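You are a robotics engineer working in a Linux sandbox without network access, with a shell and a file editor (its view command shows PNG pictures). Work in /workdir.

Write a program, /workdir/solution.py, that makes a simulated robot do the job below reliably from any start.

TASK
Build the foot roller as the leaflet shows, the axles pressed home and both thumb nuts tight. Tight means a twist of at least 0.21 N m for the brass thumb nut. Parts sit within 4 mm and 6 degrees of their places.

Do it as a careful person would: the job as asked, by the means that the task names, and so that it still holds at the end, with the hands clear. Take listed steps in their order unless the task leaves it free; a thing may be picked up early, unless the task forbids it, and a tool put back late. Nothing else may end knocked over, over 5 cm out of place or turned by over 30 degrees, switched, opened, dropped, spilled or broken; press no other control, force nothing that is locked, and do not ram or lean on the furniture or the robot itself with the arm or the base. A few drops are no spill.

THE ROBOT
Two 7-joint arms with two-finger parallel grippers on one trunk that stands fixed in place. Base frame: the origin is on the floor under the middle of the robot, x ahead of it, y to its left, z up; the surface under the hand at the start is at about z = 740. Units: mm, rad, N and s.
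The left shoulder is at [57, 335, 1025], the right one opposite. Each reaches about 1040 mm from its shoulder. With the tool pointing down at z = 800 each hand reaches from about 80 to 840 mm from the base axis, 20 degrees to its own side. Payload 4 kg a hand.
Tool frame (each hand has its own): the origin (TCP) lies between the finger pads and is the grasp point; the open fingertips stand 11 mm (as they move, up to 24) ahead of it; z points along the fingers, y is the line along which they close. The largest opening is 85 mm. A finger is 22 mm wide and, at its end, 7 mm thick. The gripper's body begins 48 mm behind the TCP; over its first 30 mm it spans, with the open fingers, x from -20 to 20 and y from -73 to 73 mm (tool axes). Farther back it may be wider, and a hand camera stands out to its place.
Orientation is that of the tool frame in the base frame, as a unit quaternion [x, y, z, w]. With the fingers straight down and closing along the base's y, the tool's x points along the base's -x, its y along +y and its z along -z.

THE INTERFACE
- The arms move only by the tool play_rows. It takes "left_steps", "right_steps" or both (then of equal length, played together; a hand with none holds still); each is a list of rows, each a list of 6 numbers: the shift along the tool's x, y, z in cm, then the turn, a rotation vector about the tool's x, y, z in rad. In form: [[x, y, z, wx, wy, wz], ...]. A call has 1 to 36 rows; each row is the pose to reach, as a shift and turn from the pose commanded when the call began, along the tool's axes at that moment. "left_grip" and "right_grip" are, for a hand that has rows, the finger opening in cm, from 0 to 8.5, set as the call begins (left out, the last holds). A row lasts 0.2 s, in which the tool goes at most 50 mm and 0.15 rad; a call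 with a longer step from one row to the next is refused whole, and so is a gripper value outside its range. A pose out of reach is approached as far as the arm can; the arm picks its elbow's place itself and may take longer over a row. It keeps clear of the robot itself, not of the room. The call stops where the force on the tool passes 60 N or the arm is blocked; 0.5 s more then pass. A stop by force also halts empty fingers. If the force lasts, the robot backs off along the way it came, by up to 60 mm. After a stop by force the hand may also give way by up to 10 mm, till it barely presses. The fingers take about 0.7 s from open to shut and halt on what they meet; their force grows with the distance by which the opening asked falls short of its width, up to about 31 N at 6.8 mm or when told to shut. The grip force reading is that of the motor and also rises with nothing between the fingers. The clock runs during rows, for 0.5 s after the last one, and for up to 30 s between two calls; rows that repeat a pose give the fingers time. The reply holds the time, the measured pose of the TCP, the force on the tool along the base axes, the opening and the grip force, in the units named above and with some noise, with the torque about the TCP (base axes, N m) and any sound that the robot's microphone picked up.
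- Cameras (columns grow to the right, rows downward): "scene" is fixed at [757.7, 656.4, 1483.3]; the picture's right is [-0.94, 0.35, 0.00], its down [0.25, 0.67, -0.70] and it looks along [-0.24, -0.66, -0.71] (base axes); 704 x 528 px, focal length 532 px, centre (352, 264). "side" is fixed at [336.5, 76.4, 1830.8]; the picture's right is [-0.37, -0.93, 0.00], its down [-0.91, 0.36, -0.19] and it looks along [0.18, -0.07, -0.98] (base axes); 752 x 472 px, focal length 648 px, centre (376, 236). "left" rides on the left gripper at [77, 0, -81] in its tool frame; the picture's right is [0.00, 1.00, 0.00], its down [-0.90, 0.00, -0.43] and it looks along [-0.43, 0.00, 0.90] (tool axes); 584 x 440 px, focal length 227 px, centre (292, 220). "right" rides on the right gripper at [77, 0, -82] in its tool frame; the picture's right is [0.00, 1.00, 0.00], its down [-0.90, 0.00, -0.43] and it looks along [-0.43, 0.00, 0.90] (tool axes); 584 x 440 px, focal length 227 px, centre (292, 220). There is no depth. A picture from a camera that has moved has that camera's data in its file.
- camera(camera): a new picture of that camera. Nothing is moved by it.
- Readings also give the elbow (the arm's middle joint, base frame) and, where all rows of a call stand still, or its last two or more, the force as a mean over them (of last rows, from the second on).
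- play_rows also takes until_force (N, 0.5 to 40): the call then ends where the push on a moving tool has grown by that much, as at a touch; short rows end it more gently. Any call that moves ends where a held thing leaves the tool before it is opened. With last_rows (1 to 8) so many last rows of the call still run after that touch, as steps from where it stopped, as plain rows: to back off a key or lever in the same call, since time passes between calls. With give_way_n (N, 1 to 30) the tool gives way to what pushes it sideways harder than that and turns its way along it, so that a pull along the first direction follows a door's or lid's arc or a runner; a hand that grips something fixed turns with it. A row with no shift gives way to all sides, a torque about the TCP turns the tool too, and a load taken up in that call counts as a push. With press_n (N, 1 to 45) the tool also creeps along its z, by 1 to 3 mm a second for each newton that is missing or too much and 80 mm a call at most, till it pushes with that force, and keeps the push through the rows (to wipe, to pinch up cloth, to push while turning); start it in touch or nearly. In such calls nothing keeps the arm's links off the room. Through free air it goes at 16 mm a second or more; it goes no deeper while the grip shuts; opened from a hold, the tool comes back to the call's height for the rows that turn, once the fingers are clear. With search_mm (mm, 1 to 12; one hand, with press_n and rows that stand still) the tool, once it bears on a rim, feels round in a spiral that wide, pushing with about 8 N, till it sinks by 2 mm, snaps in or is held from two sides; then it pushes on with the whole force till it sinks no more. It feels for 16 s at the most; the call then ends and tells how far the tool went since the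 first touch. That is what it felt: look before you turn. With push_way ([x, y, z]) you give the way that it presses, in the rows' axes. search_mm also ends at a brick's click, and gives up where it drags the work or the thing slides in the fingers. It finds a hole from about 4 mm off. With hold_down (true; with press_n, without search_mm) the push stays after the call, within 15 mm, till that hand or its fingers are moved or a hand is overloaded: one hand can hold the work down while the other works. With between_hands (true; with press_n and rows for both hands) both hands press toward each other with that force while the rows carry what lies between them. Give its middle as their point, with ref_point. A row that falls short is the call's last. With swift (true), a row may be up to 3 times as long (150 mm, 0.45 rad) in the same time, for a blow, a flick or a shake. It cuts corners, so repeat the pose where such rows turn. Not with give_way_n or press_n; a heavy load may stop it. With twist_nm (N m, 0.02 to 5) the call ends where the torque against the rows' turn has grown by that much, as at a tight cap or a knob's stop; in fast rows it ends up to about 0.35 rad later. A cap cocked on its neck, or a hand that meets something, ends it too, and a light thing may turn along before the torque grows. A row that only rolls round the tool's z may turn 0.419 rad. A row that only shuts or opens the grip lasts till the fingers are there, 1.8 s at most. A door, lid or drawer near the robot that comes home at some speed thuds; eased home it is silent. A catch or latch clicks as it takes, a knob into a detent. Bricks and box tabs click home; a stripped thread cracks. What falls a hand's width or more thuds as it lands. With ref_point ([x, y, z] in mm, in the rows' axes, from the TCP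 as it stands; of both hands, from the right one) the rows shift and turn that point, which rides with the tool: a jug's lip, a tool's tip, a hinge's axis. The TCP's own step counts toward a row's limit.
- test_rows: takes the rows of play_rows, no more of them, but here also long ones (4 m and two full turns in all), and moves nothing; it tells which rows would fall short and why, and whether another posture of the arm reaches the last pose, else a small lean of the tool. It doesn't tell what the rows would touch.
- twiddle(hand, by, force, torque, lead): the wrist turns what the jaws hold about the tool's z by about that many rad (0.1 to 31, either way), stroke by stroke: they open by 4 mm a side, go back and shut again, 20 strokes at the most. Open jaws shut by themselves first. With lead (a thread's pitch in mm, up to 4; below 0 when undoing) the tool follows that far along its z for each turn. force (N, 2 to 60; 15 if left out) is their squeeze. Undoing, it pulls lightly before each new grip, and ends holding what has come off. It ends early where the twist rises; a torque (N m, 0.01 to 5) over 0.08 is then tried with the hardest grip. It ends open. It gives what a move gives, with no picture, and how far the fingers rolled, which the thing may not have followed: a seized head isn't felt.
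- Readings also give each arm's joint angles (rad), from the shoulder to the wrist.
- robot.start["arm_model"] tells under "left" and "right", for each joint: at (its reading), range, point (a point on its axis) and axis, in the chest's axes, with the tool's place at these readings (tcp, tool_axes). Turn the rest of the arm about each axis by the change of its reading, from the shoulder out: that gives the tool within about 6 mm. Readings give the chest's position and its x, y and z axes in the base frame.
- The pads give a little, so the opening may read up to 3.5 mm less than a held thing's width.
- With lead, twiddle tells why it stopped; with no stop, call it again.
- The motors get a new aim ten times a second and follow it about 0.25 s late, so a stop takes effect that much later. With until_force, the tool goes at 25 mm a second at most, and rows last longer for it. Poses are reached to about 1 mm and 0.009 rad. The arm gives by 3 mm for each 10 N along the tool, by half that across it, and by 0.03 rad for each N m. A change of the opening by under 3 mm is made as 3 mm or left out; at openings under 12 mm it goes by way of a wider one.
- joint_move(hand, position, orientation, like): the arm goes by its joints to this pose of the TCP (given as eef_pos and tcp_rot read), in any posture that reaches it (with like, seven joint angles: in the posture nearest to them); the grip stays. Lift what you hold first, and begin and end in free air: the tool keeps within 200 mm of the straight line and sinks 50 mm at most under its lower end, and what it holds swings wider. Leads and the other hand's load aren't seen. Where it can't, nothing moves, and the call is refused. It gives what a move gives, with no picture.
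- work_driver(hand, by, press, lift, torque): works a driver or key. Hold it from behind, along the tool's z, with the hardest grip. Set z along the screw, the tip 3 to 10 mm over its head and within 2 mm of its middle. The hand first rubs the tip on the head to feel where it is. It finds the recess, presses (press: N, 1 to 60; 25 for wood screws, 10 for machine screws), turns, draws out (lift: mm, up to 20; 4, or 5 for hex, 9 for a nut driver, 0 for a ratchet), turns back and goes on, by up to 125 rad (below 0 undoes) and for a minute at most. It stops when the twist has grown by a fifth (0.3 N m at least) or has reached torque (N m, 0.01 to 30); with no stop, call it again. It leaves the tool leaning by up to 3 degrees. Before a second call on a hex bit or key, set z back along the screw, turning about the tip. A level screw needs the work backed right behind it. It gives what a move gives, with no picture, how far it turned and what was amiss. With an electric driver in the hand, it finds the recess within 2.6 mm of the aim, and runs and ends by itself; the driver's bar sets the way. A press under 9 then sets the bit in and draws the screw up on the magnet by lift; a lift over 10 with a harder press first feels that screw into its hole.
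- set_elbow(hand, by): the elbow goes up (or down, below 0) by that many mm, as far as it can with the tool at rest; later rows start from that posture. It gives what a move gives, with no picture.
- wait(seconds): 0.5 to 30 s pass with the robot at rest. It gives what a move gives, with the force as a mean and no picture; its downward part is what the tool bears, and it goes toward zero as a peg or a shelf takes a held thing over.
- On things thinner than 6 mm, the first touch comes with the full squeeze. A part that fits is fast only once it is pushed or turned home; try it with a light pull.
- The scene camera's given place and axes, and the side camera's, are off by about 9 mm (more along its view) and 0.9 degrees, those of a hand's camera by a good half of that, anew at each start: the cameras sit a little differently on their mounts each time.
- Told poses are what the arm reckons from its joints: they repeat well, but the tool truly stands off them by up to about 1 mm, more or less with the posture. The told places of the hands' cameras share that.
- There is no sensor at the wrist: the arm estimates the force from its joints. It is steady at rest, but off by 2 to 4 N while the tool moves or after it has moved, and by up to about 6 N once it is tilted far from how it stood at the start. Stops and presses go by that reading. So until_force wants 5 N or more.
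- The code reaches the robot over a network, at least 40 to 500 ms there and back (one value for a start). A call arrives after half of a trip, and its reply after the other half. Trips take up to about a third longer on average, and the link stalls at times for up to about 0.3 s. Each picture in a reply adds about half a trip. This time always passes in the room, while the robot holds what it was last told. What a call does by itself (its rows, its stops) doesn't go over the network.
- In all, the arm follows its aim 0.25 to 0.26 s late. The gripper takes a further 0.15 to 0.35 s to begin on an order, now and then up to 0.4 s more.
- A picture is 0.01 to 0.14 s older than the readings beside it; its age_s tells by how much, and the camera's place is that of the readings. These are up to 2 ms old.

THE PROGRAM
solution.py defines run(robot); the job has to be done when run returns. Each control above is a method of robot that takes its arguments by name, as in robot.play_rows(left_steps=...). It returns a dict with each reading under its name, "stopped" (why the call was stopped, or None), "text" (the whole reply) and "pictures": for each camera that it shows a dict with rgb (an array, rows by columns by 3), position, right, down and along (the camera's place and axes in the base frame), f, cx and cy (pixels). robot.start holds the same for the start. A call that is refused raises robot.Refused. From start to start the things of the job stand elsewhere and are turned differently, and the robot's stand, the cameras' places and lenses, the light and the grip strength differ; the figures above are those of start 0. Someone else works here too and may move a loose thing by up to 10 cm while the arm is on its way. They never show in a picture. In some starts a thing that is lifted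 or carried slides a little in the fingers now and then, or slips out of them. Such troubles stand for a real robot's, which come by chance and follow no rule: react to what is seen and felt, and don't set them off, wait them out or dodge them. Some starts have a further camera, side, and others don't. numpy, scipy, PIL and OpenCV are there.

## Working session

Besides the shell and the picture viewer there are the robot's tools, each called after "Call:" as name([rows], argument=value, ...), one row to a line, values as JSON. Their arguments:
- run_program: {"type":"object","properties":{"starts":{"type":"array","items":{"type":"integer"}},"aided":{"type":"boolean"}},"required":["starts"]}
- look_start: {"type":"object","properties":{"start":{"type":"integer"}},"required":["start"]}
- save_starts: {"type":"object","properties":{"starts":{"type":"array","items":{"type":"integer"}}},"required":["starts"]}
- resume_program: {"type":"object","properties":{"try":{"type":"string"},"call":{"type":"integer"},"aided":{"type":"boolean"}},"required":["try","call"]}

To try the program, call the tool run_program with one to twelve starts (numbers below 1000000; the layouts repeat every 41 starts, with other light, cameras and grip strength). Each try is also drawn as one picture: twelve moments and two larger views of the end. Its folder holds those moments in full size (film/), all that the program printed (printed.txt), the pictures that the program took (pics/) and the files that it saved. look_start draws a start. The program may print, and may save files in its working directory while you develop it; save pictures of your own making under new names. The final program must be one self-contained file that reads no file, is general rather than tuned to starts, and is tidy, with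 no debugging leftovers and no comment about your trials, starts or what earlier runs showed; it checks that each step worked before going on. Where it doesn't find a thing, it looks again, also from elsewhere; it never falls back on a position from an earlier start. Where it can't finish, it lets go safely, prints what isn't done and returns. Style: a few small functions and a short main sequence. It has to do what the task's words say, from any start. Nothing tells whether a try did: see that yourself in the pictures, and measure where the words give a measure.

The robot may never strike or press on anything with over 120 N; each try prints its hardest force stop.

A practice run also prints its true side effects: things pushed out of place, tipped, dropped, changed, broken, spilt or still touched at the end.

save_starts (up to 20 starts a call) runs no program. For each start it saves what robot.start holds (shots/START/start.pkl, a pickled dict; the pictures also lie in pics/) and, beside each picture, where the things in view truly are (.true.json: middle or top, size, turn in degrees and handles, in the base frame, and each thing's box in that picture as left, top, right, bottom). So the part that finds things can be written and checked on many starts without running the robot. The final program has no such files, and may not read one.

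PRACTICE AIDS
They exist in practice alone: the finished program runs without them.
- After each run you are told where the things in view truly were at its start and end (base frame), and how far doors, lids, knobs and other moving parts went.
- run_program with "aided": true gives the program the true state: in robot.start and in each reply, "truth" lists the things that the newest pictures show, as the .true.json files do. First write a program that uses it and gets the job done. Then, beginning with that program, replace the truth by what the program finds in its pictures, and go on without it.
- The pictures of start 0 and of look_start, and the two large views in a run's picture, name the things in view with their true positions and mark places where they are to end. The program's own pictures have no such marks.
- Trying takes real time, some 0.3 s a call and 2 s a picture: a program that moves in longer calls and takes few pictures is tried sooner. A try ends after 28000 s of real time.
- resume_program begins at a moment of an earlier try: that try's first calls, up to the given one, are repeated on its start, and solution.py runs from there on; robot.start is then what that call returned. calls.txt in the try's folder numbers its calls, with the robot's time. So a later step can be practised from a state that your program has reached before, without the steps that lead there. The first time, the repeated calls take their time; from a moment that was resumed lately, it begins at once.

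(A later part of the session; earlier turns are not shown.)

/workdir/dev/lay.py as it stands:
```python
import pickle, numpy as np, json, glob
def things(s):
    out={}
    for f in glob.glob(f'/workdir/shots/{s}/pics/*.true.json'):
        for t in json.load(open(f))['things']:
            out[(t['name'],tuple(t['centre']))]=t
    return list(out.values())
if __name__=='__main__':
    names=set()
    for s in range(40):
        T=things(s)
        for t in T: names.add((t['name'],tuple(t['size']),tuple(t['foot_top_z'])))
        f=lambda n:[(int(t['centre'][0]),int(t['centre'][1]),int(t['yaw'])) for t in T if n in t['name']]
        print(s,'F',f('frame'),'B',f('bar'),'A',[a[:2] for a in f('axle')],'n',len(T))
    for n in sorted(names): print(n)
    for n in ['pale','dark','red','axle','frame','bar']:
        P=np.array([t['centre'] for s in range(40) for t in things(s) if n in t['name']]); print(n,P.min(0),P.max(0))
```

```bash
cd /workdir && cat dev/hooks.py dev/mock.py
```

```text
# ======== development hooks (not part of the final program)
import pickle as _pickle, time as _time
_REC=[]; _look=Hand.look; _call=Hand.call; _N=[0]
def _look2(self):
    p=_look(self); s=self.readings['pictures'][self.side]
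    import inspect
    _REC.append(dict(shot={k:v for k,v in s.items() if k!='rgb'},side=self.side,mount=self.mount.copy(),tcp=p.tcp,axes=p.axes,opening=p.opening,call=_N[0],
        tag='/'.join(f.function for f in inspect.stack(0)[1:5]),truth=self.readings.get('truth'),clock=self.readings['clock']))
    p.index=len(_REC)-1
    return p
_LOG=[]
def _call2(self,control,**a):
    import inspect
    r=_call(self,control,**a); _N[0]+=1
    if control!='camera':
        s=self.side; ex={k:v for k,v in r.items() if not (k.startswith('stopped in') or k.startswith(('left_','right_','chest','left joints','right joints')) or k in('text','pictures','truth','clock')) and v}
        _LOG.append(f"{_N[0]} t{r.get('clock')} {s[0]} {'/'.join(f.function for f in inspect.stack(0)[1:8] if f.function not in('play','call','move','run','_run','<module>','glide','persist','fit_parts','bring_on','_run_code'))} { {k:v for k,v in a.items() if 'steps' not in k and k!='hand'} } p{r.get(s+'_eef_pos')} h{self.pose[3]:.3f} l{self.pose[4]:.3f} F{r.get(s+'_contact_force')} T{r.get(s+'_wrist_torque')} o{r.get(s+'_opening')} g{r.get(s+'_finger_force')} {ex} q{np.round(self.read('joint angles'),1).tolist()}")
    else: _LOG.append(f"{_N[0]} look #{len(_REC)}")
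    return r
Hand.look=_look2; Hand.call=_call2
import builtins as _b
def print(*a):
    _LOG[-1]+='  ## '+' '.join(map(str,a)); _b.print(f'[{_N[0]}]',*a)
_sl=Job.sight_load
def _sl2(self,hand,picture,carried=False):
    z=hand.held.at[2]; v=_sl(self,hand,picture,carried); _LOG[-1]+=f' SL {hand.load.kind} carried={carried} {v:.2f} dz{hand.held.at[2]-z:.1f}'; return v
Job.sight_load=_sl2
_po=Job.press_on
def _po2(self,*a):
    v=_po(self,*a); print(f'proud {v:.1f}',{k:round(t,1) for k,t in self.world.slack.items()}); return v
Job.press_on=_po2
_run=run
def run(robot):
    try: _run(robot)
    except KeyboardInterrupt: print('CUT OFF')
    finally:
        _pickle.dump(_REC,open('rec.pkl','wb')); open('log.txt','w').write('\n'.join(_LOG))
"""kinematic mock: checks the planner over the true layouts.  mock.py [-d PROB] [-s SEED] starts"""
import sys; sys.path.insert(0,'/workdir/dev')
from off import *
import off, time, io, contextlib, argparse
KIND={'foot roller frame':'frame','wooden side bar':'bar','pale ribbed roller':'pale','dark knobbed roller':'dark','red fluted roller':'red','brass thumb nut':'nut'}
class Refused(Exception): pass
class Robot:
    Refused=Refused
    def __init__(s):
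        s.p={'left':np.array([415.,196,1085]),'right':np.array([415.,-200,1085])}
        s.R={k:tool_axes(np.pi,0) for k in s.p}; s.h={'left':-np.pi,'right':np.pi}; s.o={k:85. for k in s.p}; s.t=0; s.n=0; s.job=None; s.log=[]; s.drop=False; s.fallen=[]
        s.start=s.reply()
    def reply(s,**k):
        r=dict(stopped=None,clock=s.t); r.update(k)
        for d in s.p:
            r[d+'_eef_pos']=s.p[d].copy(); r[d+'_tcp_rot']=Rotation.from_matrix(s.R[d]).as_quat(); r[d+'_opening']=s.o[d]
            r[d+'_joint angles']=[0]*6+[(s.h[d]-bearing(d,s.p[d]))*(-1 if d=='left' else 1)]; r[d+'_elbow']=SHOULDER[d]+UP*400
        return r
    def play_rows(s,**k):
        d='left' if 'left_steps' in k else 'right'; rows=np.array(k[d+'_steps']); assert len(rows)<=36,len(rows)
        p0,R0=s.p[d].copy(),s.R[d].copy(); s.n+=1; s.t+=1.0
        hand=[h for h in s.job.hands if h.side==d][0]
        if d+'_grip' in k:
            g=k[d+'_grip']*10; assert 0<=g<=85
            s.o[d]=g if g else s.width
        body=hand.body() if hand.load else gripper_points(round(s.o[d])); pieces=s.job.world.pieces()
        cut=s.rng.integers(len(rows)) if s.drop and hand.load and len(rows)>4 and 'until_force' not in k else -1
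        for i,r in enumerate(rows):
            p=p0+R0@r[:3]*10; R=R0@Rotation.from_rotvec(r[3:]).as_matrix()
            step=np.linalg.norm(p-s.p[d]); assert step<=50,step
            assert Rotation.from_matrix(s.R[d].T@R).magnitude()<=0.15
            if flat(p-s.p[d])>4 and 'until_force' not in k:
                pts=(p+s.p[d])/2+body@R.T
                for q in pieces:
                    if q.distance(p)<330 and lifts(pts,[q],[3])[0]>0: s.log.append(f'HIT{d[0]}-{q.kind}{p.round()}')
            s.h[d]+=wrap(np.arctan2(R[0,1],-R[1,1])-s.h[d]); s.p[d],s.R[d]=p,R; s.t+=max(.2,step/25*('until_force' in k))
            w=p-WRIST_TO_TCP*R[:,2]
            if np.linalg.norm(w-SHOULDER[d])>UPPER_ARM+FOREARM-3: s.log.append(f'far{d[0]}{p.round()}')
            if abs(s.h[d]-bearing(d,w))>2.95 and s.n>8: s.log.append(f'roll{d[0]}{s.h[d]-bearing(d,w):.2f}')
            if i==cut:
                s.drop=False; s.o[d]=0.; kind=hand.load.kind; w=s.job.world
                for _ in range(999):
                    t=Thing(kind,at_height(p,TABLE)+np.r_[s.rng.normal(0,45,2),0],s.rng.uniform(0,6.3),on_side(kind) if kind not in('bar','nut') else None)
                    if kind=='bar': t.yaw=hand.held.yaw+s.rng.normal(0,.2)
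                    if w.inside[cell_of(t.at)]>25 and all(q.distance(t.points()).min()>0 for q in pieces+s.fallen): break
                fr=w.one('frame')
                if kind=='axle' and s.rng.random()<.25:
                    for _ in range(999):
                        t=Thing(kind,fr.place(s.rng.uniform(-110,110),s.rng.uniform(-25,25),18),s.rng.uniform(0,6.3) if s.rng.random()<.5 else fr.yaw+s.rng.normal(0,.2),on_side(kind))
                        if all(q.distance(t.points()).min()>0 for q in pieces if q.top>760): break
                elif t.is_lying:
                    way=unit(t.yaw+np.pi/2)*3
                    for _ in range(s.rng.integers(50)):
                        u=replace(t,at=t.at+way)
                        if w.inside[cell_of(u.at)]>25 and all(q.distance(u.points()).min()>0 for q in pieces+s.fallen): t=u
                        else: break
                s.fallen.append(t); return s.reply(stopped='the held thing left the tool')
        if k.get('until_force')==6: s.p[d][2]+=12
        if k.get('until_force')==10: s.p[d][2]+=15
        return s.reply(heard='snap' if k.get('until_force')==40 else None)
    def camera(s,camera): s.t+=.6; return s.reply()
    def twiddle(s,**k): s.t+=80; return s.reply(stopped='the twist at the wrist rose to the torque asked for' if 'torque' in k else None,**{'fingers rolled':k['by']})
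    def set_elbow(s,**k): return s.reply()
def world_of(w,n):
    if os.path.exists(f'/workdir/dev/world{n}.pkl'):
        w.inside,T=pickle.load(open(f'/workdir/dev/world{n}.pkl','rb'))
        w.things=[Thing(k,at,yaw,size,parts=[Thing(a,b,size=c) for a,b,c in parts]) for k,at,yaw,size,parts in T]; return
    T=truth_of(n); w.things=[]
    for t in T:
        at=np.r_[t['centre'][:2],TABLE]; k=KIND.get(t['name'])
        if k: w.things.append(Thing(k,at,np.radians(t['yaw']) if k in('frame','bar') else 0))
    ax=np.array([t['centre'] for t in T if 'axle' in t['name']]); c=ax.mean(0); d=max(ax-c,key=flat)
    w.things.append(Thing('holder',at_height(c,TABLE),np.arctan2(d[1],d[0]),parts=[Thing(kind,[seat*SOCKET_PITCH,0,up]) for seat in(-1,0,1) for kind,up in(('socket',0),('axle',6))]))
    w.one('frame').parts=[Thing('post',[s*PITCH,0,0]) for s in(-2,2)]
    pts=np.concatenate([t.corners() for t in w.things]); top=np.zeros(GRID.shape[:2],np.uint8)
    cv2.fillConvexPoly(top,cv2.convexHull(np.array([cell_of(p)[::-1] for p in pts],np.int32)),1); top=cv2.dilate(top,np.ones((60,70),np.uint8))
    w.inside=CELL*(cv2.distanceTransform(top,cv2.DIST_L2,5)-cv2.distanceTransform(1-top,cv2.DIST_L2,5))
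    while len(w.loose('nut'))<2: w.things.append(next(w.free_spots(Thing('nut',[500,-250,TABLE]))))
def trial(n,prob,seed):
    rb=Robot(); rb.rng=np.random.default_rng(n+1000*seed); ev=[]
    class J(Job):
        def __init__(s,r): super().__init__(r); rb.job=s
        def survey(s,*a):
            for h in s.hands: s.overlook(h,0)
            if s.world.inside is None: world_of(s.world,n); s.world.read_small_things=lambda *a,**k:None
            for t in rb.fallen: s.inspect(t.at); s.world.things.append(t); ev.append('FELL')
            rb.fallen=[]
        def sight(s,p,part): return part
        def sight_frame(s,*a): rb.width=35
        def sight_load(s,*a,**k): return 0
        def sight_seated(s,*a): pass
        def pick(s,part,st):
            hold=st.hold; rb.width=hold.width; ev.append(f'{st.side[0]}{part.kind[0]}'+'_'*part.is_lying+(f'~{hold.lean}' if hold.lean else '')+('E' if hold.yaw>1.5 else 'X')*bool(hold.yaw)+(f'?{st.cost-2*hold.lean**2:.1f}' if st.cost-2*hold.lean**2>1.2 else ''))
            r=super().pick(part,st); rb.drop=rb.rng.random()<prob and not part.is_lying; return r
        def put_down(s,place,st): ev.append(('UP' if st.pose[4]>.8 else 'DOWN')+place.kind[0]); super().put_down(place,st)
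        def mount(s,seat,st): ev[-1]+=(f'v{st.fall:.0f}' if st.fall else '')+(f'!{st.cost:.1f}' if st.cost>1 else ''); super().mount(seat,st)
        def tighten(s,seat):
            t,h=s.world.pair(seat); ev.append(f'T{t.side[0]}'+(f'({h.pose[4]},{h.cost:.1f})' if h else '(ALONE)')); super().tighten(seat)
        def shove(s,parts):
            w=s.world; old=w.pushing; got=[]
            def pushing(side,part,shift):
                r=old(side,part,shift)
                if r: got.append(replace(part,at=part.at+shift)); ev.append(f'SHOVE{part.kind[0]}{flat(shift):.0f}')
                return r
            w.pushing=pushing; rb.width=0.
            try: super().shove(parts)
            finally: del w.pushing
            rb.fallen+=got
        def lead_frame(s,seat,P):
            f=s.world.one('frame'); ev.append(f'SWING{P[-1].yaw-f.yaw:.1f}' if P[-1].yaw!=f.yaw else f'DRAG{flat(P[-1].at-f.at):.0f}')
            new=s.world.with_frame(P[-1]).things; super().lead_frame(seat,P); s.world.things=new
    G=run.__globals__; old=G['Job'],G['cover']; G['Job']=J; G['cover']=G['fit_bore']=lambda *a:1; look=Hand.look; Hand.look=lambda s:s.call('camera',camera=s.side) and None
    t0=time.time(); out=io.StringIO()
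    try:
        with contextlib.redirect_stdout(out): run(rb)
    finally: G['Job'],G['cover']=old; Hand.look=look
    lines=[l for l in out.getvalue().split('\n') if l and not l.startswith('nut') and 'slipped' not in l and 'built' not in l]
    for t in rb.job.world.things:
        if t.kind in STEPS and t.is_lying or t.kind=='bar':
            q=sorted(rb.job.world.others(t),key=lambda q:q.distance(t.points()).min())[:2]
            lines.append(f"{t.kind}{t.at[:2].round()}y{wrap(t.yaw,np.pi):.1f} "+' '.join(f'{a.kind}{a.distance(t.points()).min():.0f}' for a in q))
    if A.short: ev=[e for e in ev if e[0] not in 'lr' or '_' in e or '?' in e or '!' in e]
    print(n,f'cpu{time.time()-t0:.0f} sim{rb.t:.0f} n{rb.n}',' '.join(ev),[l[:70] for l in dict.fromkeys(lines)] or '',rb.log[:2] or '',flush=True)
    return rb
if __name__=='__main__':
    ap=argparse.ArgumentParser(); ap.add_argument('-d',type=float,default=0); ap.add_argument('-s',type=int,default=0); ap.add_argument('--short',action='store_true'); ap.add_argument('n',type=int,nargs='*'); A=ap.parse_args()
    for n in A.n or range(40): trial(n,A.d,A.s)
```

```bash
cd /workdir && cat dev/rp.py dev/t30.py dev/t31.py dev/t26.py dev/lg.py dev/ev.py dev/tr.py; cp -r src dev/src_024; df -h /workdir | tail -1
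```

```text
"""rp.py: replays a try through the current sources, with its logged readings and pictures, up to a call.  job=replay(RUN,call)"""
import sys; sys.path.insert(0,'/workdir/dev')
import off, ast, inspect
from off import *
from t24 import desc
class End(BaseException): pass
class Rb:
    class Refused(Exception): pass
    def __init__(s,run,last):
        s.L=open(glob.glob(f'/workdir/runs/{run}')[0]+'/log.txt').read().split('\n'); s.n=0; s.last=last; s.P,_=load(run); s.k=0
        s.start={}
        for d,y in(('left',196),('right',-200)):
            s.start.update({d+'_eef_pos':[415,y,1085],d+'_tcp_rot':[0,1,0,0],d+'_opening':85,d+'_joint angles':[0]*6+[2.4],d+'_elbow':SHOULDER[d]})
        while re.match(r'\d+ t\S+ \w (_play2/)?(glide/)?rise ',s.L[s.n]): s.start.update(s.step())
    def step(s,**k):
        if s.n>=s.last: raise End
        l=s.L[s.n]; s.n+=1
        m=re.match(r'\d+ t(\S+) (\w) (\S*) .* p(\[.*?\]) h(\S+) l(\S+) F.* o(\S+) g\S+ (\{.*\}) q(\[.*?\])',l)
        if not m: print('DIVERGED at',l[:80],[f.function for f in inspect.stack(0)[2:9]]); raise End
        d='left' if m[2]=='l' else 'right'; r=dict(stopped=None,clock=float(m[1])); r.update(ast.literal_eval(m[8]))
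        nxt=s.L[s.n] if s.n<len(s.L) else ''; R=tool_axes(float(m[5]),float(m[6]))
        if ' look #' in nxt and s.P[s.k].side==d: R=s.P[s.k].axes
        r.update({d+'_eef_pos':eval(m[4]),d+'_tcp_rot':Rotation.from_matrix(R).as_quat(),d+'_opening':float(m[7]),d+'_joint angles':eval(m[9]),d+'_elbow':SHOULDER[d]+np.array([0,900,0])*('raise_elbow' in nxt)})
        return r
    play_rows=twiddle=set_elbow=joint_move=step
def replay(run,last):
    rb=Rb(run,last); box=[]
    def look(h):
        while rb.n<rb.last and ' look #' not in rb.L[rb.n]: h.readings.update(rb.step())
        if rb.n>=rb.last: raise End
        p=rb.P[rb.k]; rb.k+=1; rb.n+=1; p.mount=h.mount; rb.P[rb.k-1]=copy.copy(p)
        tag=inspect.stack(0)[1].function
        if p.side!=h.side or tag!=p.tag.split('/')[0]: print('DIVERGED at picture',rb.k-1,'call',rb.n,p.side,p.tag,'now',h.side,[f.function for f in inspect.stack(0)[1:5]]); raise End
        return p
    def glide(h,poses,step,rest,**o):
        me='feel' if 'until_force' in o else 'move'; goal=np.atleast_2d(poses)[-1]
        for j in range(rb.n,min(rb.n+6,len(rb.L))):
            l=rb.L[j]; m=re.search(r' p(\[.*?\]) h',l)
            if not m or l.split()[2]!=h.side[0] or ('until_force' in l)!=(me=='feel') or re.search(r' (_play2/)?(grip|feel_round|turn_nut)',l): break
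            if "'stopped'" in l or '##' in l and 'slipped' in l or np.linalg.norm(np.array(eval(m[1]))-goal[:3])<(14 if me=='feel' else 6):
                while rb.n<j: h.readings.update(rb.step())
                return h.play([[0]*6],**o)['stopped']
        h.readings.update({h.side+'_eef_pos':goal[:3],h.side+'_tcp_rot':Rotation.from_matrix(tool_axes(*goal[3:])).as_quat()}); h.parked=False
    play=Hand.play
    def play2(h,rows,grip=None,**o):
        f=inspect.stack(0)[1].function
        if f in('grip','feel_round'):
            while rb.n<rb.last and ' look #' not in rb.L[rb.n] and not re.search(r' (_play2/)?'+f,rb.L[rb.n]): h.readings.update(rb.step())
        r=play(h,rows,grip,**o)
        if h.load and 'slipped' in rb.L[rb.n-1]: h.left,h.load=h.held,None; raise Trouble('injected')
        return r
    init=Scout.__init__
    def init2(s,r): init(s,r); box.append(s)
    old=Hand.look,Hand.glide; Hand.look,Hand.glide,Hand.play,Scout.__init__=look,glide,play2,init2
    try: off.run(rb)
    except End: pass
    finally: (Hand.look,Hand.glide),Hand.play,Scout.__init__=old,play,init
    box[0].rb=rb; return box[0]
import copy
if __name__=='__main__':
    job=replay(sys.argv[1],int(sys.argv[2])); w=job.world
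    print(job.rb.n,*[desc(t) for t in w.things]); print([desc(t) for t in w.loose('axle')])
import sys; sys.path.insert(0,'/workdir/dev')
from off import *
from t24 import replay,desc
run,first=sys.argv[1].split(':')
w,g,G=replay(run,[int(first)])
for t in w.things: print(desc(t),end=' ')
print()
for p in [t for t in w.things if t.kind=='axle']:
    print(p, w.touches_frame(p))
    for side in SHOULDER:
        print(side,[(h.lean,h.along,round(s.cost,1),round(s.heading,1)) for h in holds(p) if h.opening>20 and (s:=w.stance(side,p,h))])
import sys; sys.path.insert(0,'/workdir/dev')
import off
from off import *
import t26
from t24 import desc
P,m=load('024_start77',True); G=groups(P); ims=[]
for k,g in enumerate(G):
    if len(g)==8 and g[0].index>38 and len(ims)<12:
        w,T=t26.world_at(G,g); t=[t for t in T if t.kind=='axle' and t.is_lying][0]; t.yaw=np.radians(13)
        R=w.suspects('axle',g); print([(r.at.astype(int)) for r in R]); c=G[k+1]
        r=min(R,key=lambda r:flat(r.at-t.at)); off.fit_stray(r,c,w.pieces()); M=t26.M; print(desc(M[0]),np.round(M[1:],2))
        for p in c:
            line=np.linspace(t.place(-60,0,5),t.place(60,0,5),9)
            print(p.index,*[p.sample(x,line)[0].round(2) for x in p.tints[::2]])
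            ims.append(cv2.resize(crop(p,t.at,[M[0],w.one('leaflet')],half=80,mask='steel'),(300,300)))
sheet(ims,6)
"""t26.py RUN.. : fit_stray metrics on every distinct true stray"""
import sys; sys.path.insert(0,'/workdir/dev')
import off
from off import *
from t24 import desc
src=open('/workdir/src/d_fit.py').read(); src=src[src.index('def fit_stray'):]
i=src.rindex('    return '); exec(src[:i]+"    M[:]=[part,score/area,taken_in(part,layers,1.8)/score,cover(part,pictures,known)]\n"+src[i:],off.__dict__); off.M=M=[]
def world_at(G,g):
    w=World(); w.read_large_things(G[0])
    T=true_things(g); fr=[t for t in T if t.kind=='frame'][0]; f=w.one('frame'); f.at,f.yaw=fr.at,f.yaw+wrap(fr.yaw-f.yaw,np.pi)
    for t in T:
        for s in STEPS.get(t.kind,[[]])[0]:
            if flat(t.at-f.place(s*PITCH))<5 and (t.raw['tilt']+10)%180<20: w.fill(t.kind,s)
    h=w.one('holder'); h.parts=[q for q in h.parts if q.kind!='axle' or any(t.kind=='axle' and flat(t.at-h.place(*q.at))<8 for t in T)]
    w.read_large_things(g); w.read_small_things(g); return w,T
if __name__=='__main__':
  for run in sys.argv[1:]:
    P,m=load(run,True); G=groups(P); done=[]
    for k,g in enumerate(G):
        if len(g)!=8: continue
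        odd=[t for t in true_things(g) if 10<t.raw['tilt']<170 and t.kind!='bar']
        if not odd or len(done)>5 or any(flat(odd[0].at-d)<12 for d in done): continue
        t=odd[0]; done.append(t.at); w,T=world_at(G,g); R=w.suspects(t.kind,g)
        n=[i for i,r in enumerate(R) if flat(r.at-t.at)<50]; C=list(itertools.takewhile(lambda q:len(q)==3,G[k+1:]))
        if not n or not C: print(run[4:],g[0].index,t.kind,'NO SUSPECT' if C else 'no close'); continue
        c=min(C,key=lambda q:flat((q[0].tcp+q[2].tcp)/2-t.at)); w.read_small_things(c,R[n[0]].at); ok=off.fit_stray(R[n[0]],c,w.pieces()); p=M[0]
        d=turned(p.middle-t.raw['centre'],-p.yaw)
        print(run[9:],g[0].index,t.kind,f"rank{n[0]} {'ok' if ok else 'REJ'} err{d.round().astype(int)} p{p.pitch:.2f}/{np.radians(t.raw['tilt']-90):.2f} area{M[1]:.2f} halo{M[2]:.2f} cov{M[3]:.2f}",flush=True)
        for q in g+c: q.free()
import sys,re,glob
def short(l):
    l=re.sub(r", 'stopped in row[^:]*: \"[^\"]*\"","",l); l=re.sub(r"the commanded pose now[^\"']*('s line, as far along as the tool got)?","",l)
    l=l.replace('_play2/','').replace('np.float64','').replace('go/travel/','g/').replace('the force on the tool changed by as much as was asked','FORCE').replace('/fit_parts','').replace('/advance','').replace('glide/','').replace(' {}','').replace('/_run_code','')
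    return re.sub(r" T\[[^\]]*\]","",l)[:int(sys.argv[4]) if len(sys.argv)>4 else 230]
L=open(glob.glob(f'/workdir/runs/{sys.argv[1]}')[0]+'/log.txt').read().split('\n')
for l in L[int(sys.argv[2])-1:int(sys.argv[3])]: print(short(l))
"""ev.py RUN [from [to]]: grips, releases and troubles only"""
import sys,re,glob
L=open(glob.glob(f'/workdir/runs/{sys.argv[1]}')[0]+'/log.txt').read().split('\n')
a=int(sys.argv[2]) if len(sys.argv)>2 else 1; b=int(sys.argv[3]) if len(sys.argv)>3 else 99999; pic=0
for l in L[:b]:
    n=int(l.split()[0])
    if ' look #' in l: pic=int(re.search(r'#(\d+)',l)[1])
    if n<a: continue
    if re.search(r' (_play2/)?grip/|##|shove|turn_nut',l) and not re.search(r'go/travel/shove',l) or '##' in l:
        m=re.search(r' (\w) (\S+) .*?(p\[.*?\]) h(\S+) l(\S+).* o(\S+) g',l)
        t=l[l.index('##'):][:90] if '##' in l else ''
        print(n,f'#{pic}',*([m[1],m[2].replace('_play2/','').replace('grip/',''),re.sub(r'\.\d|,','',m[3]),'h'+m[4][:-1],'l'+m[5][:-1],'o'+m[6]] if m else []),t)
"""tr.py RUN kind : where things of a kind truly were, whenever that changed"""
import sys,pickle,glob
rec=pickle.load(open(glob.glob(f'/workdir/runs/{sys.argv[1]}')[0]+'/rec.pkl','rb')); seen=[]
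lo=int(sys.argv[3]) if len(sys.argv)>3 else 0
for i,r in enumerate(rec):
    for t in r['truth'] or []:
        if sys.argv[2] in t['name']:
            key=[*t['centre'],t['tilt'],t['yaw'] if t['size'][0]>100 or t['tilt'] else 0]
            if not any(max(abs(a-b) for a,b in zip(key,k))<=2 for k in seen):
                seen.append(key)
                if r['call']>=lo: print(f"#{i} c{r['call']} {r['tag'].split('/')[0]}",*[int(k) for k in key],end=' | ')
print()
/dev/vda        252G  6.0G   76G   8% /
```

```bash
cd /workdir && for s in 42 47 63; do echo == $s; grep -n "turn_nut\|hold_frame" runs/024_start$s/log.txt | cut -d: -f1 | while read n; do python3 dev/lg.py 024_start$s $n $n 330; done | sed -e 's/ q\[.*//' | head -24; done
```

```text
== 42
374 t610.5 l feel/hold_frame/lead_frame/move_frame {'until_force': 8} p[672.7, 223.0, 866.6] h-0.176 l0.004 F[-0.9, -0.2, 1.9] o49.3 g0.1
375 t611.8 l grip/hold_frame/lead_frame/move_frame {'left_grip': 0.0} p[672.7, 223.0, 866.5] h-0.176 l0.004 F[-0.9, -0.3, 2.0] o33.5 g31.7
403 t658.5 l feel/hold_frame/lead_frame/move_frame {'until_force': 8} p[539.8, 302.7, 866.3] h-0.330 l0.003 F[-1.7, -2.5, 3.9] o49.3 g0.0
404 t660.5 l grip/hold_frame/lead_frame/move_frame {'left_grip': 0.0} p[540.7, 302.7, 867.1] h-0.330 l-0.001 F[-0.7, -2.1, 3.0] o34.9 g31.9
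526 t878.5 l turn_nut/tighten {'by': 9.42477796076938, 'lead': (1.0)} p[696.1, 194.9, 913.7] h-0.222 l-0.007 F[2.1, -1.8, 2.1] o41.8 g0.1 {'fingers rolled': 9.425, 'strokes': 5}
531 t888.9 r feel/hold_frame/steadied/__enter__ {'until_force': 8} p[515.7, 254.5, 911.8] h0.912 l0.748 F[-0.3, -0.2, -0.4] o41.8 g0.0
532 t890.5 r grip/hold_frame/steadied/__enter__/tighten {'right_grip': 0.0} p[515.7, 254.6, 912.2] h0.912 l0.748 F[-0.2, -0.3, -0.4] o5.0 g30.9
533 t954.5 l turn_nut/run_down/tighten {'by': 31, 'lead': (1.0), 'torque': 0.45, 'force': 15} p[696.5, 193.6, 912.4] h-3.186 l0.012 F[0.1, -1.0, 2.5] o42.1 g0.0 {'fingers rolled': 15.533, 'strokes': 6}
534 t1013.8 l turn_nut/run_down/tighten {'by': 31, 'lead': (1.0), 'torque': 0.45, 'force': 15} p[696.4, 192.7, 910.5] h-3.188 l0.006 F[-0.1, 1.7, 0.3] o40.7 g0.0 {'fingers rolled': 12.566, 'strokes': 5}
535 t1036.1 l turn_nut/run_down/tighten {'by': 31, 'lead': (1.0), 'torque': 0.45, 'force': 15} p[696.1, 192.9, 910.4] h-0.267 l-0.005 F[1.0, -1.5, -0.7] o40.0 g0.0 {'stopped': 'the twist at the wrist rose to the torque asked for', 'fingers rolled': 0.017, 'strokes': 2}
585 t1146.2 l turn_nut/tighten {'by': 9.42477796076938, 'lead': (1.0)} p[521.7, 263.4, 913.3] h-3.308 l-0.004 F[-0.6, -0.3, 1.4] o42.1 g0.1 {'fingers rolled': 9.425, 'strokes': 4}
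590 t1155.9 r feel/hold_frame/steadied/__enter__ {'until_force': 8} p[695.4, 183.3, 911.6] h1.478 l0.756 F[0.1, 1.1, -0.1] o40.7 g0.3
591 t1157.2 r grip/hold_frame/steadied/__enter__/tighten {'right_grip': 0.0} p[695.9, 183.4, 911.9] h1.478 l0.756 F[-0.6, -0.9, 0.0] o27.7 g31.7
592 t1217.1 l turn_nut/run_down/tighten {'by': 31, 'lead': (1.0), 'torque': 0.45, 'force': 15} p[521.7, 265.2, 912.5] h-3.833 l-0.001 F[0.0, -0.5, 1.9] o42.1 g0.0 {'fingers rolled': 13.09, 'strokes': 5}
593 t1277.1 l turn_nut/run_down/tighten {'by': 31, 'lead': (1.0), 'torque': 0.45, 'force': 15} p[521.6, 265.0, 911.0] h-3.835 l0.001 F[0.6, -0.3, 2.7] o41.8 g0.1 {'fingers rolled': 12.566, 'strokes': 5}
594 t1323.7 l turn_nut/run_down/tighten {'by': 31, 'lead': (1.0), 'torque': 0.45, 'force': 15} p[521.8, 269.0, 908.6] h-2.253 l0.018 F[-1.0, -1.2, 1.8] o0.0 g21.9 {'stopped': 'the grip shut on nothing', 'fingers rolled': 5.306, 'strokes': 3}
595 t1324.9 l grip/let_go/turn_nut/run_down/tighten {'left_grip': 1.2} p[521.8, 269.0, 908.6] h-2.253 l0.018 F[-0.9, -0.9, 1.8] o11.9 g0.0
630 t1379.6 r feel/hold_frame/steadied/__enter__ {'until_force': 8} p[696.8, 184.4, 911.9] h1.474 l0.756 F[-0.7, 1.5, 0.6] o40.7 g0.1
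631 t1381.0 r grip/hold_frame/steadied/__enter__/tighten {'right_grip': 0.0} p[696.6, 184.6, 912.2] h1.474 l0.756 F[-1.2, 1.6, 1.3] o26.6 g31.5
632 t1392.8 l turn_nut/run_down/tighten {'by': 31, 'lead': (1.0), 'torque': 0.45, 'force': 15} p[536.1, 290.2, 914.8] h-0.255 l0.004 F[0.3, -1.0, 2.2] o41.0 g0.1 {'stopped': 'the twist at the wrist rose to the torque asked for', 'fingers rolled': 0.035, 'strokes': 2}
== 47
582 t910.1 r turn_nut/tighten {'by': 9.42477796076938, 'lead': (1.0)} p[524.5, 109.9, 912.8] h0.773 l0.011 F[-1.4, 0.3, 0.2] o42.1 g0.0 {'fingers rolled': 9.425, 'strokes': 5}
587 t918.5 l feel/hold_frame/steadied/__enter__ {'until_force': 8} p[486.6, 298.4, 912.5] h1.737 l-0.455 F[0.1, -0.9, 2.9] o40.0 g0.1
588 t919.9 l grip/hold_frame/steadied/__enter__/tighten {'left_grip': 0.0} p[486.5, 298.4, 912.5] h1.737 l-0.453 F[0.0, -0.8, 2.9] o5.7 g29.1
589 t982.8 r turn_nut/run_down/tighten {'by': 31, 'lead': (1.0), 'torque': 0.45, 'force': 15} p[523.7, 109.5, 909.2] h-2.199 l-0.009 F[-0.6, 1.6, 0.9] o41.6 g0.0 {'fingers rolled': 15.533, 'strokes': 6}
590 t1042.6 r turn_nut/run_down/tighten {'by': 31, 'lead': (1.0), 'torque': 0.45, 'force': 15} p[522.7, 109.5, 907.4] h-2.206 l-0.004 F[-1.3, 1.1, 0.0] o42.1 g0.0 {'fingers rolled': 12.566, 'strokes': 5}
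591 t1092.7 r turn_nut/run_down/tighten {'by': 31, 'lead': (1.0), 'torque': 0.45, 'force': 15} p[518.9, 110.8, 908.3] h0.478 l0.005 F[-1.9, 1.0, 0.4] o40.8 g0.1 {'stopped': 'the twist at the wrist rose to the torque asked for', 'fingers rolled': 3.962, 'strokes': 5}
642 t1199.3 l turn_nut/tighten {'by': 9.42477796076938, 'lead': (1.0)} p[488.4, 294.5, 913.1] h-3.238 l0.008 F[-0.6, -0.5, 2.0] o40.8 g0.1 {'fingers rolled': 9.425, 'strokes': 4}
647 t1208.6 r feel/hold_frame/steadied/__enter__ {'until_force': 8} p[515.3, 103.8, 912.9] h-1.317 l-0.449 F[-0.7, 0.9, 1.0] o41.6 g0.1
648 t1210.3 r grip/hold_frame/steadied/__enter__/tighten {'right_grip': 0.0} p[515.4, 103.7, 913.0] h-1.317 l-0.449 F[-0.8, 0.9, 1.1] o27.6 g30.6
649 t1271.1 l turn_nut/run_down/tighten {'by': 31, 'lead': (1.0), 'torque': 0.45, 'force': 15} p[488.1, 294.2, 910.2] h-3.936 l0.012 F[-1.0, 0.3, 2.0] o40.8 g0.2 {'fingers rolled': 13.265, 'strokes': 5}
650 t1330.5 l turn_nut/run_down/tighten {'by': 31, 'lead': (1.0), 'torque': 0.45, 'force': 15} p[488.6, 294.1, 908.6] h-3.941 l0.005 F[1.0, 0.2, 1.6] o40.8 g0.0 {'fingers rolled': 12.566, 'strokes': 5}
651 t1396.5 l turn_nut/run_down/tighten {'by': 31, 'lead': (1.0), 'torque': 0.45, 'force': 15} p[492.1, 294.8, 906.7] h-2.901 l0.006 F[-0.8, -0.5, 1.8] o0.0 g17.6 {'stopped': 'the grip shut on nothing', 'fingers rolled': 5.794, 'strokes': 6}
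652 t1397.8 l grip/let_go/turn_nut/run_down/tighten {'left_grip': 1.2} p[492.3, 294.9, 907.0] h-2.901 l0.004 F[0.4, 0.1, 2.7] o12.0 g0.0
688 t1450.8 r feel/hold_frame/steadied/__enter__ {'until_force': 8} p[513.9, 105.5, 913.2] h-1.586 l-0.302 F[-0.5, 0.8, 1.2] o40.8 g0.1
689 t1452.1 r grip/hold_frame/steadied/__enter__/tighten {'right_grip': 0.0} p[514.0, 105.4, 913.4] h-1.586 l-0.302 F[-0.4, 0.9, 1.6] o28.1 g30.9
690 t1499.1 l turn_nut/run_down/tighten {'by': 31, 'lead': (1.0), 'torque': 0.45, 'force': 15} p[519.4, 296.7, 919.3] h-2.364 l-0.002 F[0.0, 0.6, 1.0] o0.0 g24.6 {'stopped': 'the grip shut on nothing', 'fingers rolled': 6.126, 'strokes': 4}
691 t1501.0 l grip/let_go/turn_nut/run_down/tighten {'left_grip': 1.2} p[519.6, 296.5, 919.7] h-2.364 l-0.002 F[0.2, 0.4, 3.0] o12.0 g0.0
726 t1553.1 r feel/hold_frame/steadied/__enter__ {'until_force': 8} p[511.7, 103.8, 913.0] h-1.841 l-0.452 F[-0.6, 0.1, 0.7] o40.8 g0.2
727 t1554.5 r grip/hold_frame/steadied/__enter__/tighten {'right_grip': 0.0} p[511.8, 103.6, 913.2] h-1.841 l-0.452 F[-0.2, -0.1, 0.9] o27.6 g31.3
728 t1568.0 l turn_nut/run_down/tighten {'by': 31, 'lead': (1.0), 'torque': 0.45, 'force': 60} p[520.2, 296.2, 914.9] h-0.456 l-0.004 F[0.3, 1.3, 1.0] o42.4 g0.1 {'stopped': 'the twist at the wrist rose to the torque asked for', 'fingers rolled': 0.367, 'strokes': 2}
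== 63
485 t909.1 r feel/hold_frame/lead_frame/move_frame {'until_force': 8} p[614.3, -215.1, 866.5] h0.208 l0.002 F[1.4, -0.8, -0.6] o49.3 g0.3
486 t911.3 r grip/hold_frame/lead_frame/move_frame {'right_grip': 0.0} p[614.4, -215.1, 867.0] h0.212 l0.002 F[1.8, -1.1, -0.6] o34.7 g26.4
629 t1217.7 r turn_nut/tighten {'by': 9.42477796076938, 'lead': (1.0)} p[608.3, -194.4, 913.9] h-0.277 l0.002 F[1.5, -1.1, -1.4] o41.1 g0.1 {'fingers rolled': 9.425, 'strokes': 5}
634 t1228.0 l feel/hold_frame/steadied/__enter__ {'until_force': 8} p[415.8, -179.6, 913.1] h-0.697 l0.599 F[0.1, 1.0, 0.8] o40.8 g0.1
635 t1229.7 l grip/hold_frame/steadied/__enter__/tighten {'left_grip': 0.0} p[415.8, -179.7, 913.2] h-0.697 l0.599 F[0.1, 1.0, 0.9] o5.4 g24.8
636 t1293.1 r turn_nut/run_down/tighten {'by': 31, 'lead': (1.0), 'torque': 0.45, 'force': 15} p[608.8, -195.3, 911.2] h-2.899 l0.010 F[-0.7, 0.7, 0.5] o41.1 g0.1 {'fingers rolled': 15.184, 'strokes': 6}
637 t1375.9 r turn_nut/run_down/tighten {'by': 31, 'lead': (1.0), 'torque': 0.45, 'force': 15} p[608.9, -194.3, 910.6] h-1.602 l0.004 F[0.8, 0.2, -2.1] o40.5 g0.0 {'fingers rolled': 14.399, 'strokes': 7}
638 t1429.3 r turn_nut/run_down/tighten {'by': 31, 'lead': (1.0), 'torque': 0.45, 'force': 15} p[603.1, -196.3, 908.1] h-1.054 l-0.025 F[-1.1, -0.8, -0.1] o0.0 g21.2 {'stopped': 'the grip shut on nothing', 'fingers rolled': 4.538, 'strokes': 3}
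639 t1430.8 r grip/let_go/turn_nut/run_down/tighten {'right_grip': 1.2} p[603.1, -196.2, 908.1] h-1.054 l-0.025 F[-1.2, -0.8, -0.1] o11.9 g0.1
674 t1492.6 l feel/hold_frame/steadied/__enter__ {'until_force': 8} p[418.8, -179.7, 913.1] h-0.961 l0.452 F[-1.5, 1.8, 1.2] o40.8 g0.0
675 t1494.2 l grip/hold_frame/steadied/__enter__/tighten {'left_grip': 0.0} p[418.8, -179.6, 913.0] h-0.963 l0.452 F[-1.2, 1.9, 0.7] o5.4 g24.8
676 t1555.6 r turn_nut/run_down/tighten {'by': 31, 'lead': (1.0), 'torque': 0.45, 'force': 60} p[602.2, -233.0, 916.0] h-2.773 l-0.004 F[0.0, -1.5, 0.5] o42.2 g0.0 {'fingers rolled': 12.392, 'strokes': 5}
677 t1604.3 r turn_nut/run_down/tighten {'by': 31, 'lead': (1.0), 'torque': 0.45, 'force': 60} p[601.7, -233.6, 919.9] h-0.814 l0.008 F[1.0, -0.4, -0.5] o0.0 g17.5 {'stopped': 'the grip shut on nothing', 'fingers rolled': 5.323, 'strokes': 3}
678 t1605.8 r grip/let_go/turn_nut/run_down/tighten {'right_grip': 1.2} p[601.9, -233.5, 920.3] h-0.814 l0.008 F[0.9, -0.2, -0.6] o11.9 g0.0
714 t1669.2 l feel/hold_frame/steadied/__enter__ {'until_force': 8} p[419.1, -175.3, 912.8] h-1.219 l0.603 F[-0.4, 1.1, 1.2] o41.5 g0.0
715 t1670.9 l grip/hold_frame/steadied/__enter__/tighten {'left_grip': 0.0} p[419.0, -175.5, 913.3] h-1.219 l0.603 F[-1.0, 1.2, 1.5] o5.4 g24.3
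716 t1732.4 r turn_nut/run_down/tighten {'by': 31, 'lead': (1.0), 'torque': 0.45, 'force': 60} p[601.3, -237.0, 916.0] h-3.148 l-0.006 F[0.0, -0.4, -0.6] o42.5 g0.1 {'fingers rolled': 12.741, 'strokes': 5}
```

```bash
cd /workdir && cat dev/off.py dev/t24.py; ls runs | tr '\n' ' '
```

```text
"""offline helpers: load the sources and a run's pictures"""
import sys,glob,pickle,json,os,re
sys.path.insert(0,'/workdir/dev')
exec(''.join(open(f).read() for f in sorted(glob.glob('/workdir/src/*.py'))),globals())
from lay import things as truth_of
np.set_printoptions(precision=2,suppress=True,linewidth=200)
class Lazy(Picture):
    @cached_property
    def rgb(s): return np.asarray(cv2.imread(s.file)[:,:,::-1],np.float32)
    def free(s):
        for k in ('rgb','tints','bare'): s.__dict__.pop(k,None)
        s.masks={}
def load(run,live=False):
    run=glob.glob(f'/workdir/runs/{run}')[0]
    rec=pickle.load(open(run+'/rec.pkl','rb'))
    files=[f for f in sorted(glob.glob(run+'/pics/*.png'),key=lambda f:int(os.path.basename(f).split('_')[0])) if not os.path.basename(f).startswith('000') and ('left' in f or 'right' in f)]
    files=files[len(files)-len(rec):]
    mounts={'left':np.zeros(6),'right':np.zeros(6)}; out=[]
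    for i,(r,f) in enumerate(zip(rec,files)):
        shot=dict(r['shot'],rgb=0)
        p=Lazy(shot,mounts[r['side']],r['tcp'],r['axes'],r['opening']); del p.rgb; p.file=f; p.side=r['side']; p.tag=r['tag']; p.truth=r['truth']; p.index=i; p.rec=r; out.append(p)
        if live: mounts[r['side']][:]=r['mount']
    return out,mounts
def bgr(p): return np.ascontiguousarray(p.rgb[:,:,::-1].astype(np.uint8))
def sheet(ims,cols,name='v.jpg'):
    ims=list(ims)
    while len(ims)%cols: ims.append(np.zeros_like(ims[0]))
    cv2.imwrite('/workdir/dev/'+name,np.vstack([np.hstack(ims[i:i+cols]) for i in range(0,len(ims),cols)]),[1,90])
COL={'table':(120,60,0),'grey':(130,130,130),'paper':(255,255,255),'wood':(90,180,255),'red':(0,0,255),'dark':(140,0,140),'brass':(0,255,0)}
def classes(p):
    o=np.zeros(p.rgb.shape,np.uint8)
    for k,c in COL.items(): o[p.mask(k)>0]=c
    o[p.open_view<.5]//=3
    return o
def calibrated(s):
    """survey pictures of run 007 with calibrated mounts (cached)"""
    P,m=load(f'007_start{s}'); f=f'/workdir/dev/cal{s}.pkl'
    if not os.path.exists(f):
        B=find_boards(P[:4]+P[10:14],['frame','bar'])
        for side,o in (('left',0),('right',10)):
            b=min(B,key=lambda b:flat(b.at-SHOULDER[side])); c=Thing(b.kind,b.at,b.yaw)
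            fit_board(c,P[o:o+10],m[side],reaches=(16,10,6,3,2,2))
        pickle.dump(m,open(f,'wb'))
        P,m=load(f'007_start{s}')
    for k,v in pickle.load(open(f,'rb')).items(): m[k][:]=v
    return P
def ray(p,px):
    og,ax=p.camera(); d=ax@np.r_[(np.array(px,float)-p.middle)/p.focal,1]; return og,d/np.linalg.norm(d)
def meet(*rays):
    A=sum(np.eye(3)-np.outer(d,d) for o,d in rays); return np.linalg.solve(A,sum((np.eye(3)-np.outer(d,d))@o for o,d in rays))
def draw(im,p,t,col=(0,255,0),k=1):
    h=cv2.convexHull(((p.project(t.corners())+.5)*k-.5).astype(np.float32)*16).astype(np.int32); cv2.polylines(im,[h],True,col,1,cv2.LINE_AA,4)
def crop(p,at,things=(),half=45,k=3,mask=None,gain=1.6):
    im=np.clip(bgr(p)*gain,0,255).astype(np.uint8)
    if mask: im[p.mask(mask)>0]=im[p.mask(mask)>0]//2+np.array([120,0,120],np.uint8)
    im=cv2.resize(im,None,fx=k,fy=k,interpolation=cv2.INTER_CUBIC)
    for t,c in zip(things,((0,255,0),(0,0,255),(255,255,0),(0,255,255))):
        if t: draw(im,p,t,c,k)
    return cv2.getRectSubPix(im,(2*half*k,2*half*k),tuple(map(float,p.project(at)*k)))
NAME={'foot roller frame':'frame','wooden side bar':'bar','pale ribbed roller':'pale','dark knobbed roller':'dark','red fluted roller':'red','brass thumb nut':'nut','steel axle':'axle'}
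def groups(P):
    G=[];i=0
    while i<len(P):
        tag=P[i].tag.split('/')
        n=8 if tag[1]=='overlook' else 3 if tag[1]=='inspect' else 1
        if n>1: G.append(P[i:i+n])
        i+=n
    return G
def true_things(g):
    out=[]
    for t in {(t['name'],*np.round(np.array(t['centre'])/6)):t for p in g for t in p.truth}.values():
        k=NAME[t['name']]; c=t['centre']
        th=Thing(k,[*c[:2],TABLE if k=='frame' else c[2]-SIZE[k][2]/2],np.radians(t['yaw']))
        if k=='frame': th.parts=[Thing('post',[s*PITCH,0,0]) for s in(-2,2)]
        if t['tilt']>45: th.size=on_side(k); th.at[2]=c[2]-th.size[2]/2
        th.raw=t
        if all(o.kind!=k or np.linalg.norm(o.at-th.at)>8 for o in out): out.append(th)
    return out
"""t24.py RUN[:first pic] ... : replays the survey at/after that picture offline"""
import sys; sys.path.insert(0,'/workdir/dev')
from off import *
def desc(t): return f"{t.kind}{t.middle.round().astype(int)}y{np.degrees(wrap(t.yaw,np.pi)):.0f}{'L'*t.is_lying}"+(f"p{t.pitch:.2f}" if t.pitch else '')
def replay(run,firsts,quiet=False):
  P,m=load(run,True); G=groups(P); S=[g for g in G if len(g)==8]
  for first in firsts:
    w=World(); w.read_large_things(S[0]); g=next(g for g in S if g[0].index>=first)
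    if first:
        T=true_things(g); fr=[t for t in T if t.kind=='frame'][0]; f=w.one('frame'); f.at,f.yaw=fr.at,f.yaw+wrap(fr.yaw-f.yaw,np.pi)
        for t in T:
            for s in STEPS.get(t.kind,[[]])[0]:
                if flat(t.at-f.place(s*PITCH))<5 and t.raw['tilt']%180<10: w.fill(t.kind,s)
        h=w.one('holder'); h.parts=[q for q in h.parts if q.kind!='axle' or any(t.kind=='axle' and flat(t.at-h.place(*q.at))<8 for t in T)]
    w.read_large_things(g); w.read_small_things(g); out=[]
    for bar in w.loose('bar'):
        b=replace(bar); mm=fit(b,nearest(g,bar,3),w.others(bar),(4,2,2)); out.append(f'bar{mm[0]/mm[1]:.2f}')
        if not refit(bar,nearest(g,bar,3),w.others(bar)): w.forget(bar)
    for kind in filter(w.missing,STEPS):
        out.append(f'MISS {kind}:')
        for r in w.suspects(kind,g):
            if not w.missing(kind): break
            c=[q for q in G if len(q)==3 and q[0].index>g[0].index and flat((q[0].tcp+q[2].tcp)/2-r.at)<90]
            close=c[0] if c else nearest(g,r,3); w.read_small_things(close,r.at)
            part=w.missing(kind) and fit_stray(r,close,w.pieces()); out.append(f"{r.at.astype(int)}{'c' if c else ''}->{part and desc(part)}")
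            if part: w.things.append(part); out.append(f'take={w.can_take(part)}')
    odd=[f"{t.kind}{t.raw['centre']}t{t.raw['tilt']}" for t in true_things(g) if 3<t.raw['tilt']<177]
    if not quiet: print(run[4:],first,*out,*odd and ['TRUE']+odd,flush=True)
  return w,g,G
if __name__=='__main__':
  for a in sys.argv[1:]:
    run,*f=a.split(':'); replay(run,list(map(int,f)) or [0])
003_start0 004_start0 005_start36 006_start0 006_start10 006_start13 006_start3 006_start34 006_start6 007_start1 007_start2 007_start29 007_start34 007_start6 007_start9 008_start0 009_start0 010_start0 011_start0 012_start0 012_start1 012_start11 012_start15 012_start16 012_start2 012_start22 012_start28 012_start34 012_start36 012_start6 012_start9 013_start0 013_start1 013_start6 014_start0 014_start1 014_start6 015_start10 015_start11 015_start12 015_start13 015_start2 015_start3 015_start4 015_start5 015_start6 015_start7 015_start8 015_start9 016_start6 017_start3 018_start6 019_start6 020_start1 020_start13 020_start28 020_start38 021_start10 021_start16 021_start17 021_start2 021_start22 021_start24 021_start27 021_start29 021_start30 021_start31 021_start37 021_start9 022_start10 022_start14 022_start16 022_start17 022_start18 022_start19 022_start22 022_start24 022_start27 022_start29 022_start30 022_start9 023_start10 024_start10 024_start14 024_start18 024_start27 024_start42 024_start43 024_start47 024_start56 024_start63 024_start69 024_start72 024_start77 
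```

```bash
cd /workdir && for s in 14 77 10; do echo == $s; cut -c1-130 runs/024_start$s/printed.txt | head -40; done
```

```text
== 14
[57] Trouble: the axle slipped out of the right hand.
[122] Trouble: no such part is within reach.
[149] Trouble: no such part is within reach.
[176] Trouble: no such part is within reach.
[203] Trouble: no such part is within reach.
[231] Trouble: no such part is within reach.
[257] Trouble: no such part is within reach.
[284] Trouble: no such part is within reach.
[312] Trouble: no such part is within reach.
[340] Trouble: no such part is within reach.
[369] Trouble: no such part is within reach.
[398] Trouble: no such part is within reach.
[424] Trouble: no such part is within reach.
[424] Stopped after too many attempts. Not done: axle on seat 0 is missing; pale on seat -2 is missing; pale on seat 2 is missing;
== 77
[75] Trouble: the axle slipped out of the right hand.
[137] Trouble: the fingers did not shut on the axle.
[226] Trouble: no such part is in sight.
[294] Trouble: the fingers did not shut on the axle.
[346] Trouble: no such part is in sight.
[413] Trouble: no such part is in sight.
[470] Trouble: no such part is in sight.
[534] Trouble: no such part is in sight.
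[602] Trouble: no such part is in sight.
[663] Trouble: no such part is in sight.
[723] Trouble: no such part is in sight.
[794] Trouble: no such part is in sight.
[851] Trouble: no such part is in sight.
[882] CUT OFF
== 10
[129] Trouble: the pale slipped out of the right hand.
[190] Trouble: the pale is not where it was.
[195] Trouble: the pale is not where it was.
[232] Trouble: the pale slipped out of the left hand.
[256] Trouble: the pale is not where it was.
[263] Trouble: the pale is not where it was.
[394] PRACTICE DROP dark [409. 200. 801.]
[395] Trouble: the dark slipped out of the left hand.
[439] Trouble: the dark slipped out of the left hand.
[539] PRACTICE DROP red [ 499. -207.  883.]
[540] Trouble: the red slipped out of the right hand.
[643] Trouble: the bar slipped out of the right hand.
[681] Trouble: the bar has shifted in the fingers.
[725] Trouble: the bar slipped out of the right hand.
[764] Trouble: the bar has shifted in the fingers.
[869] Trouble: the bar slipped out of the left hand.
[882] CUT OFF
```

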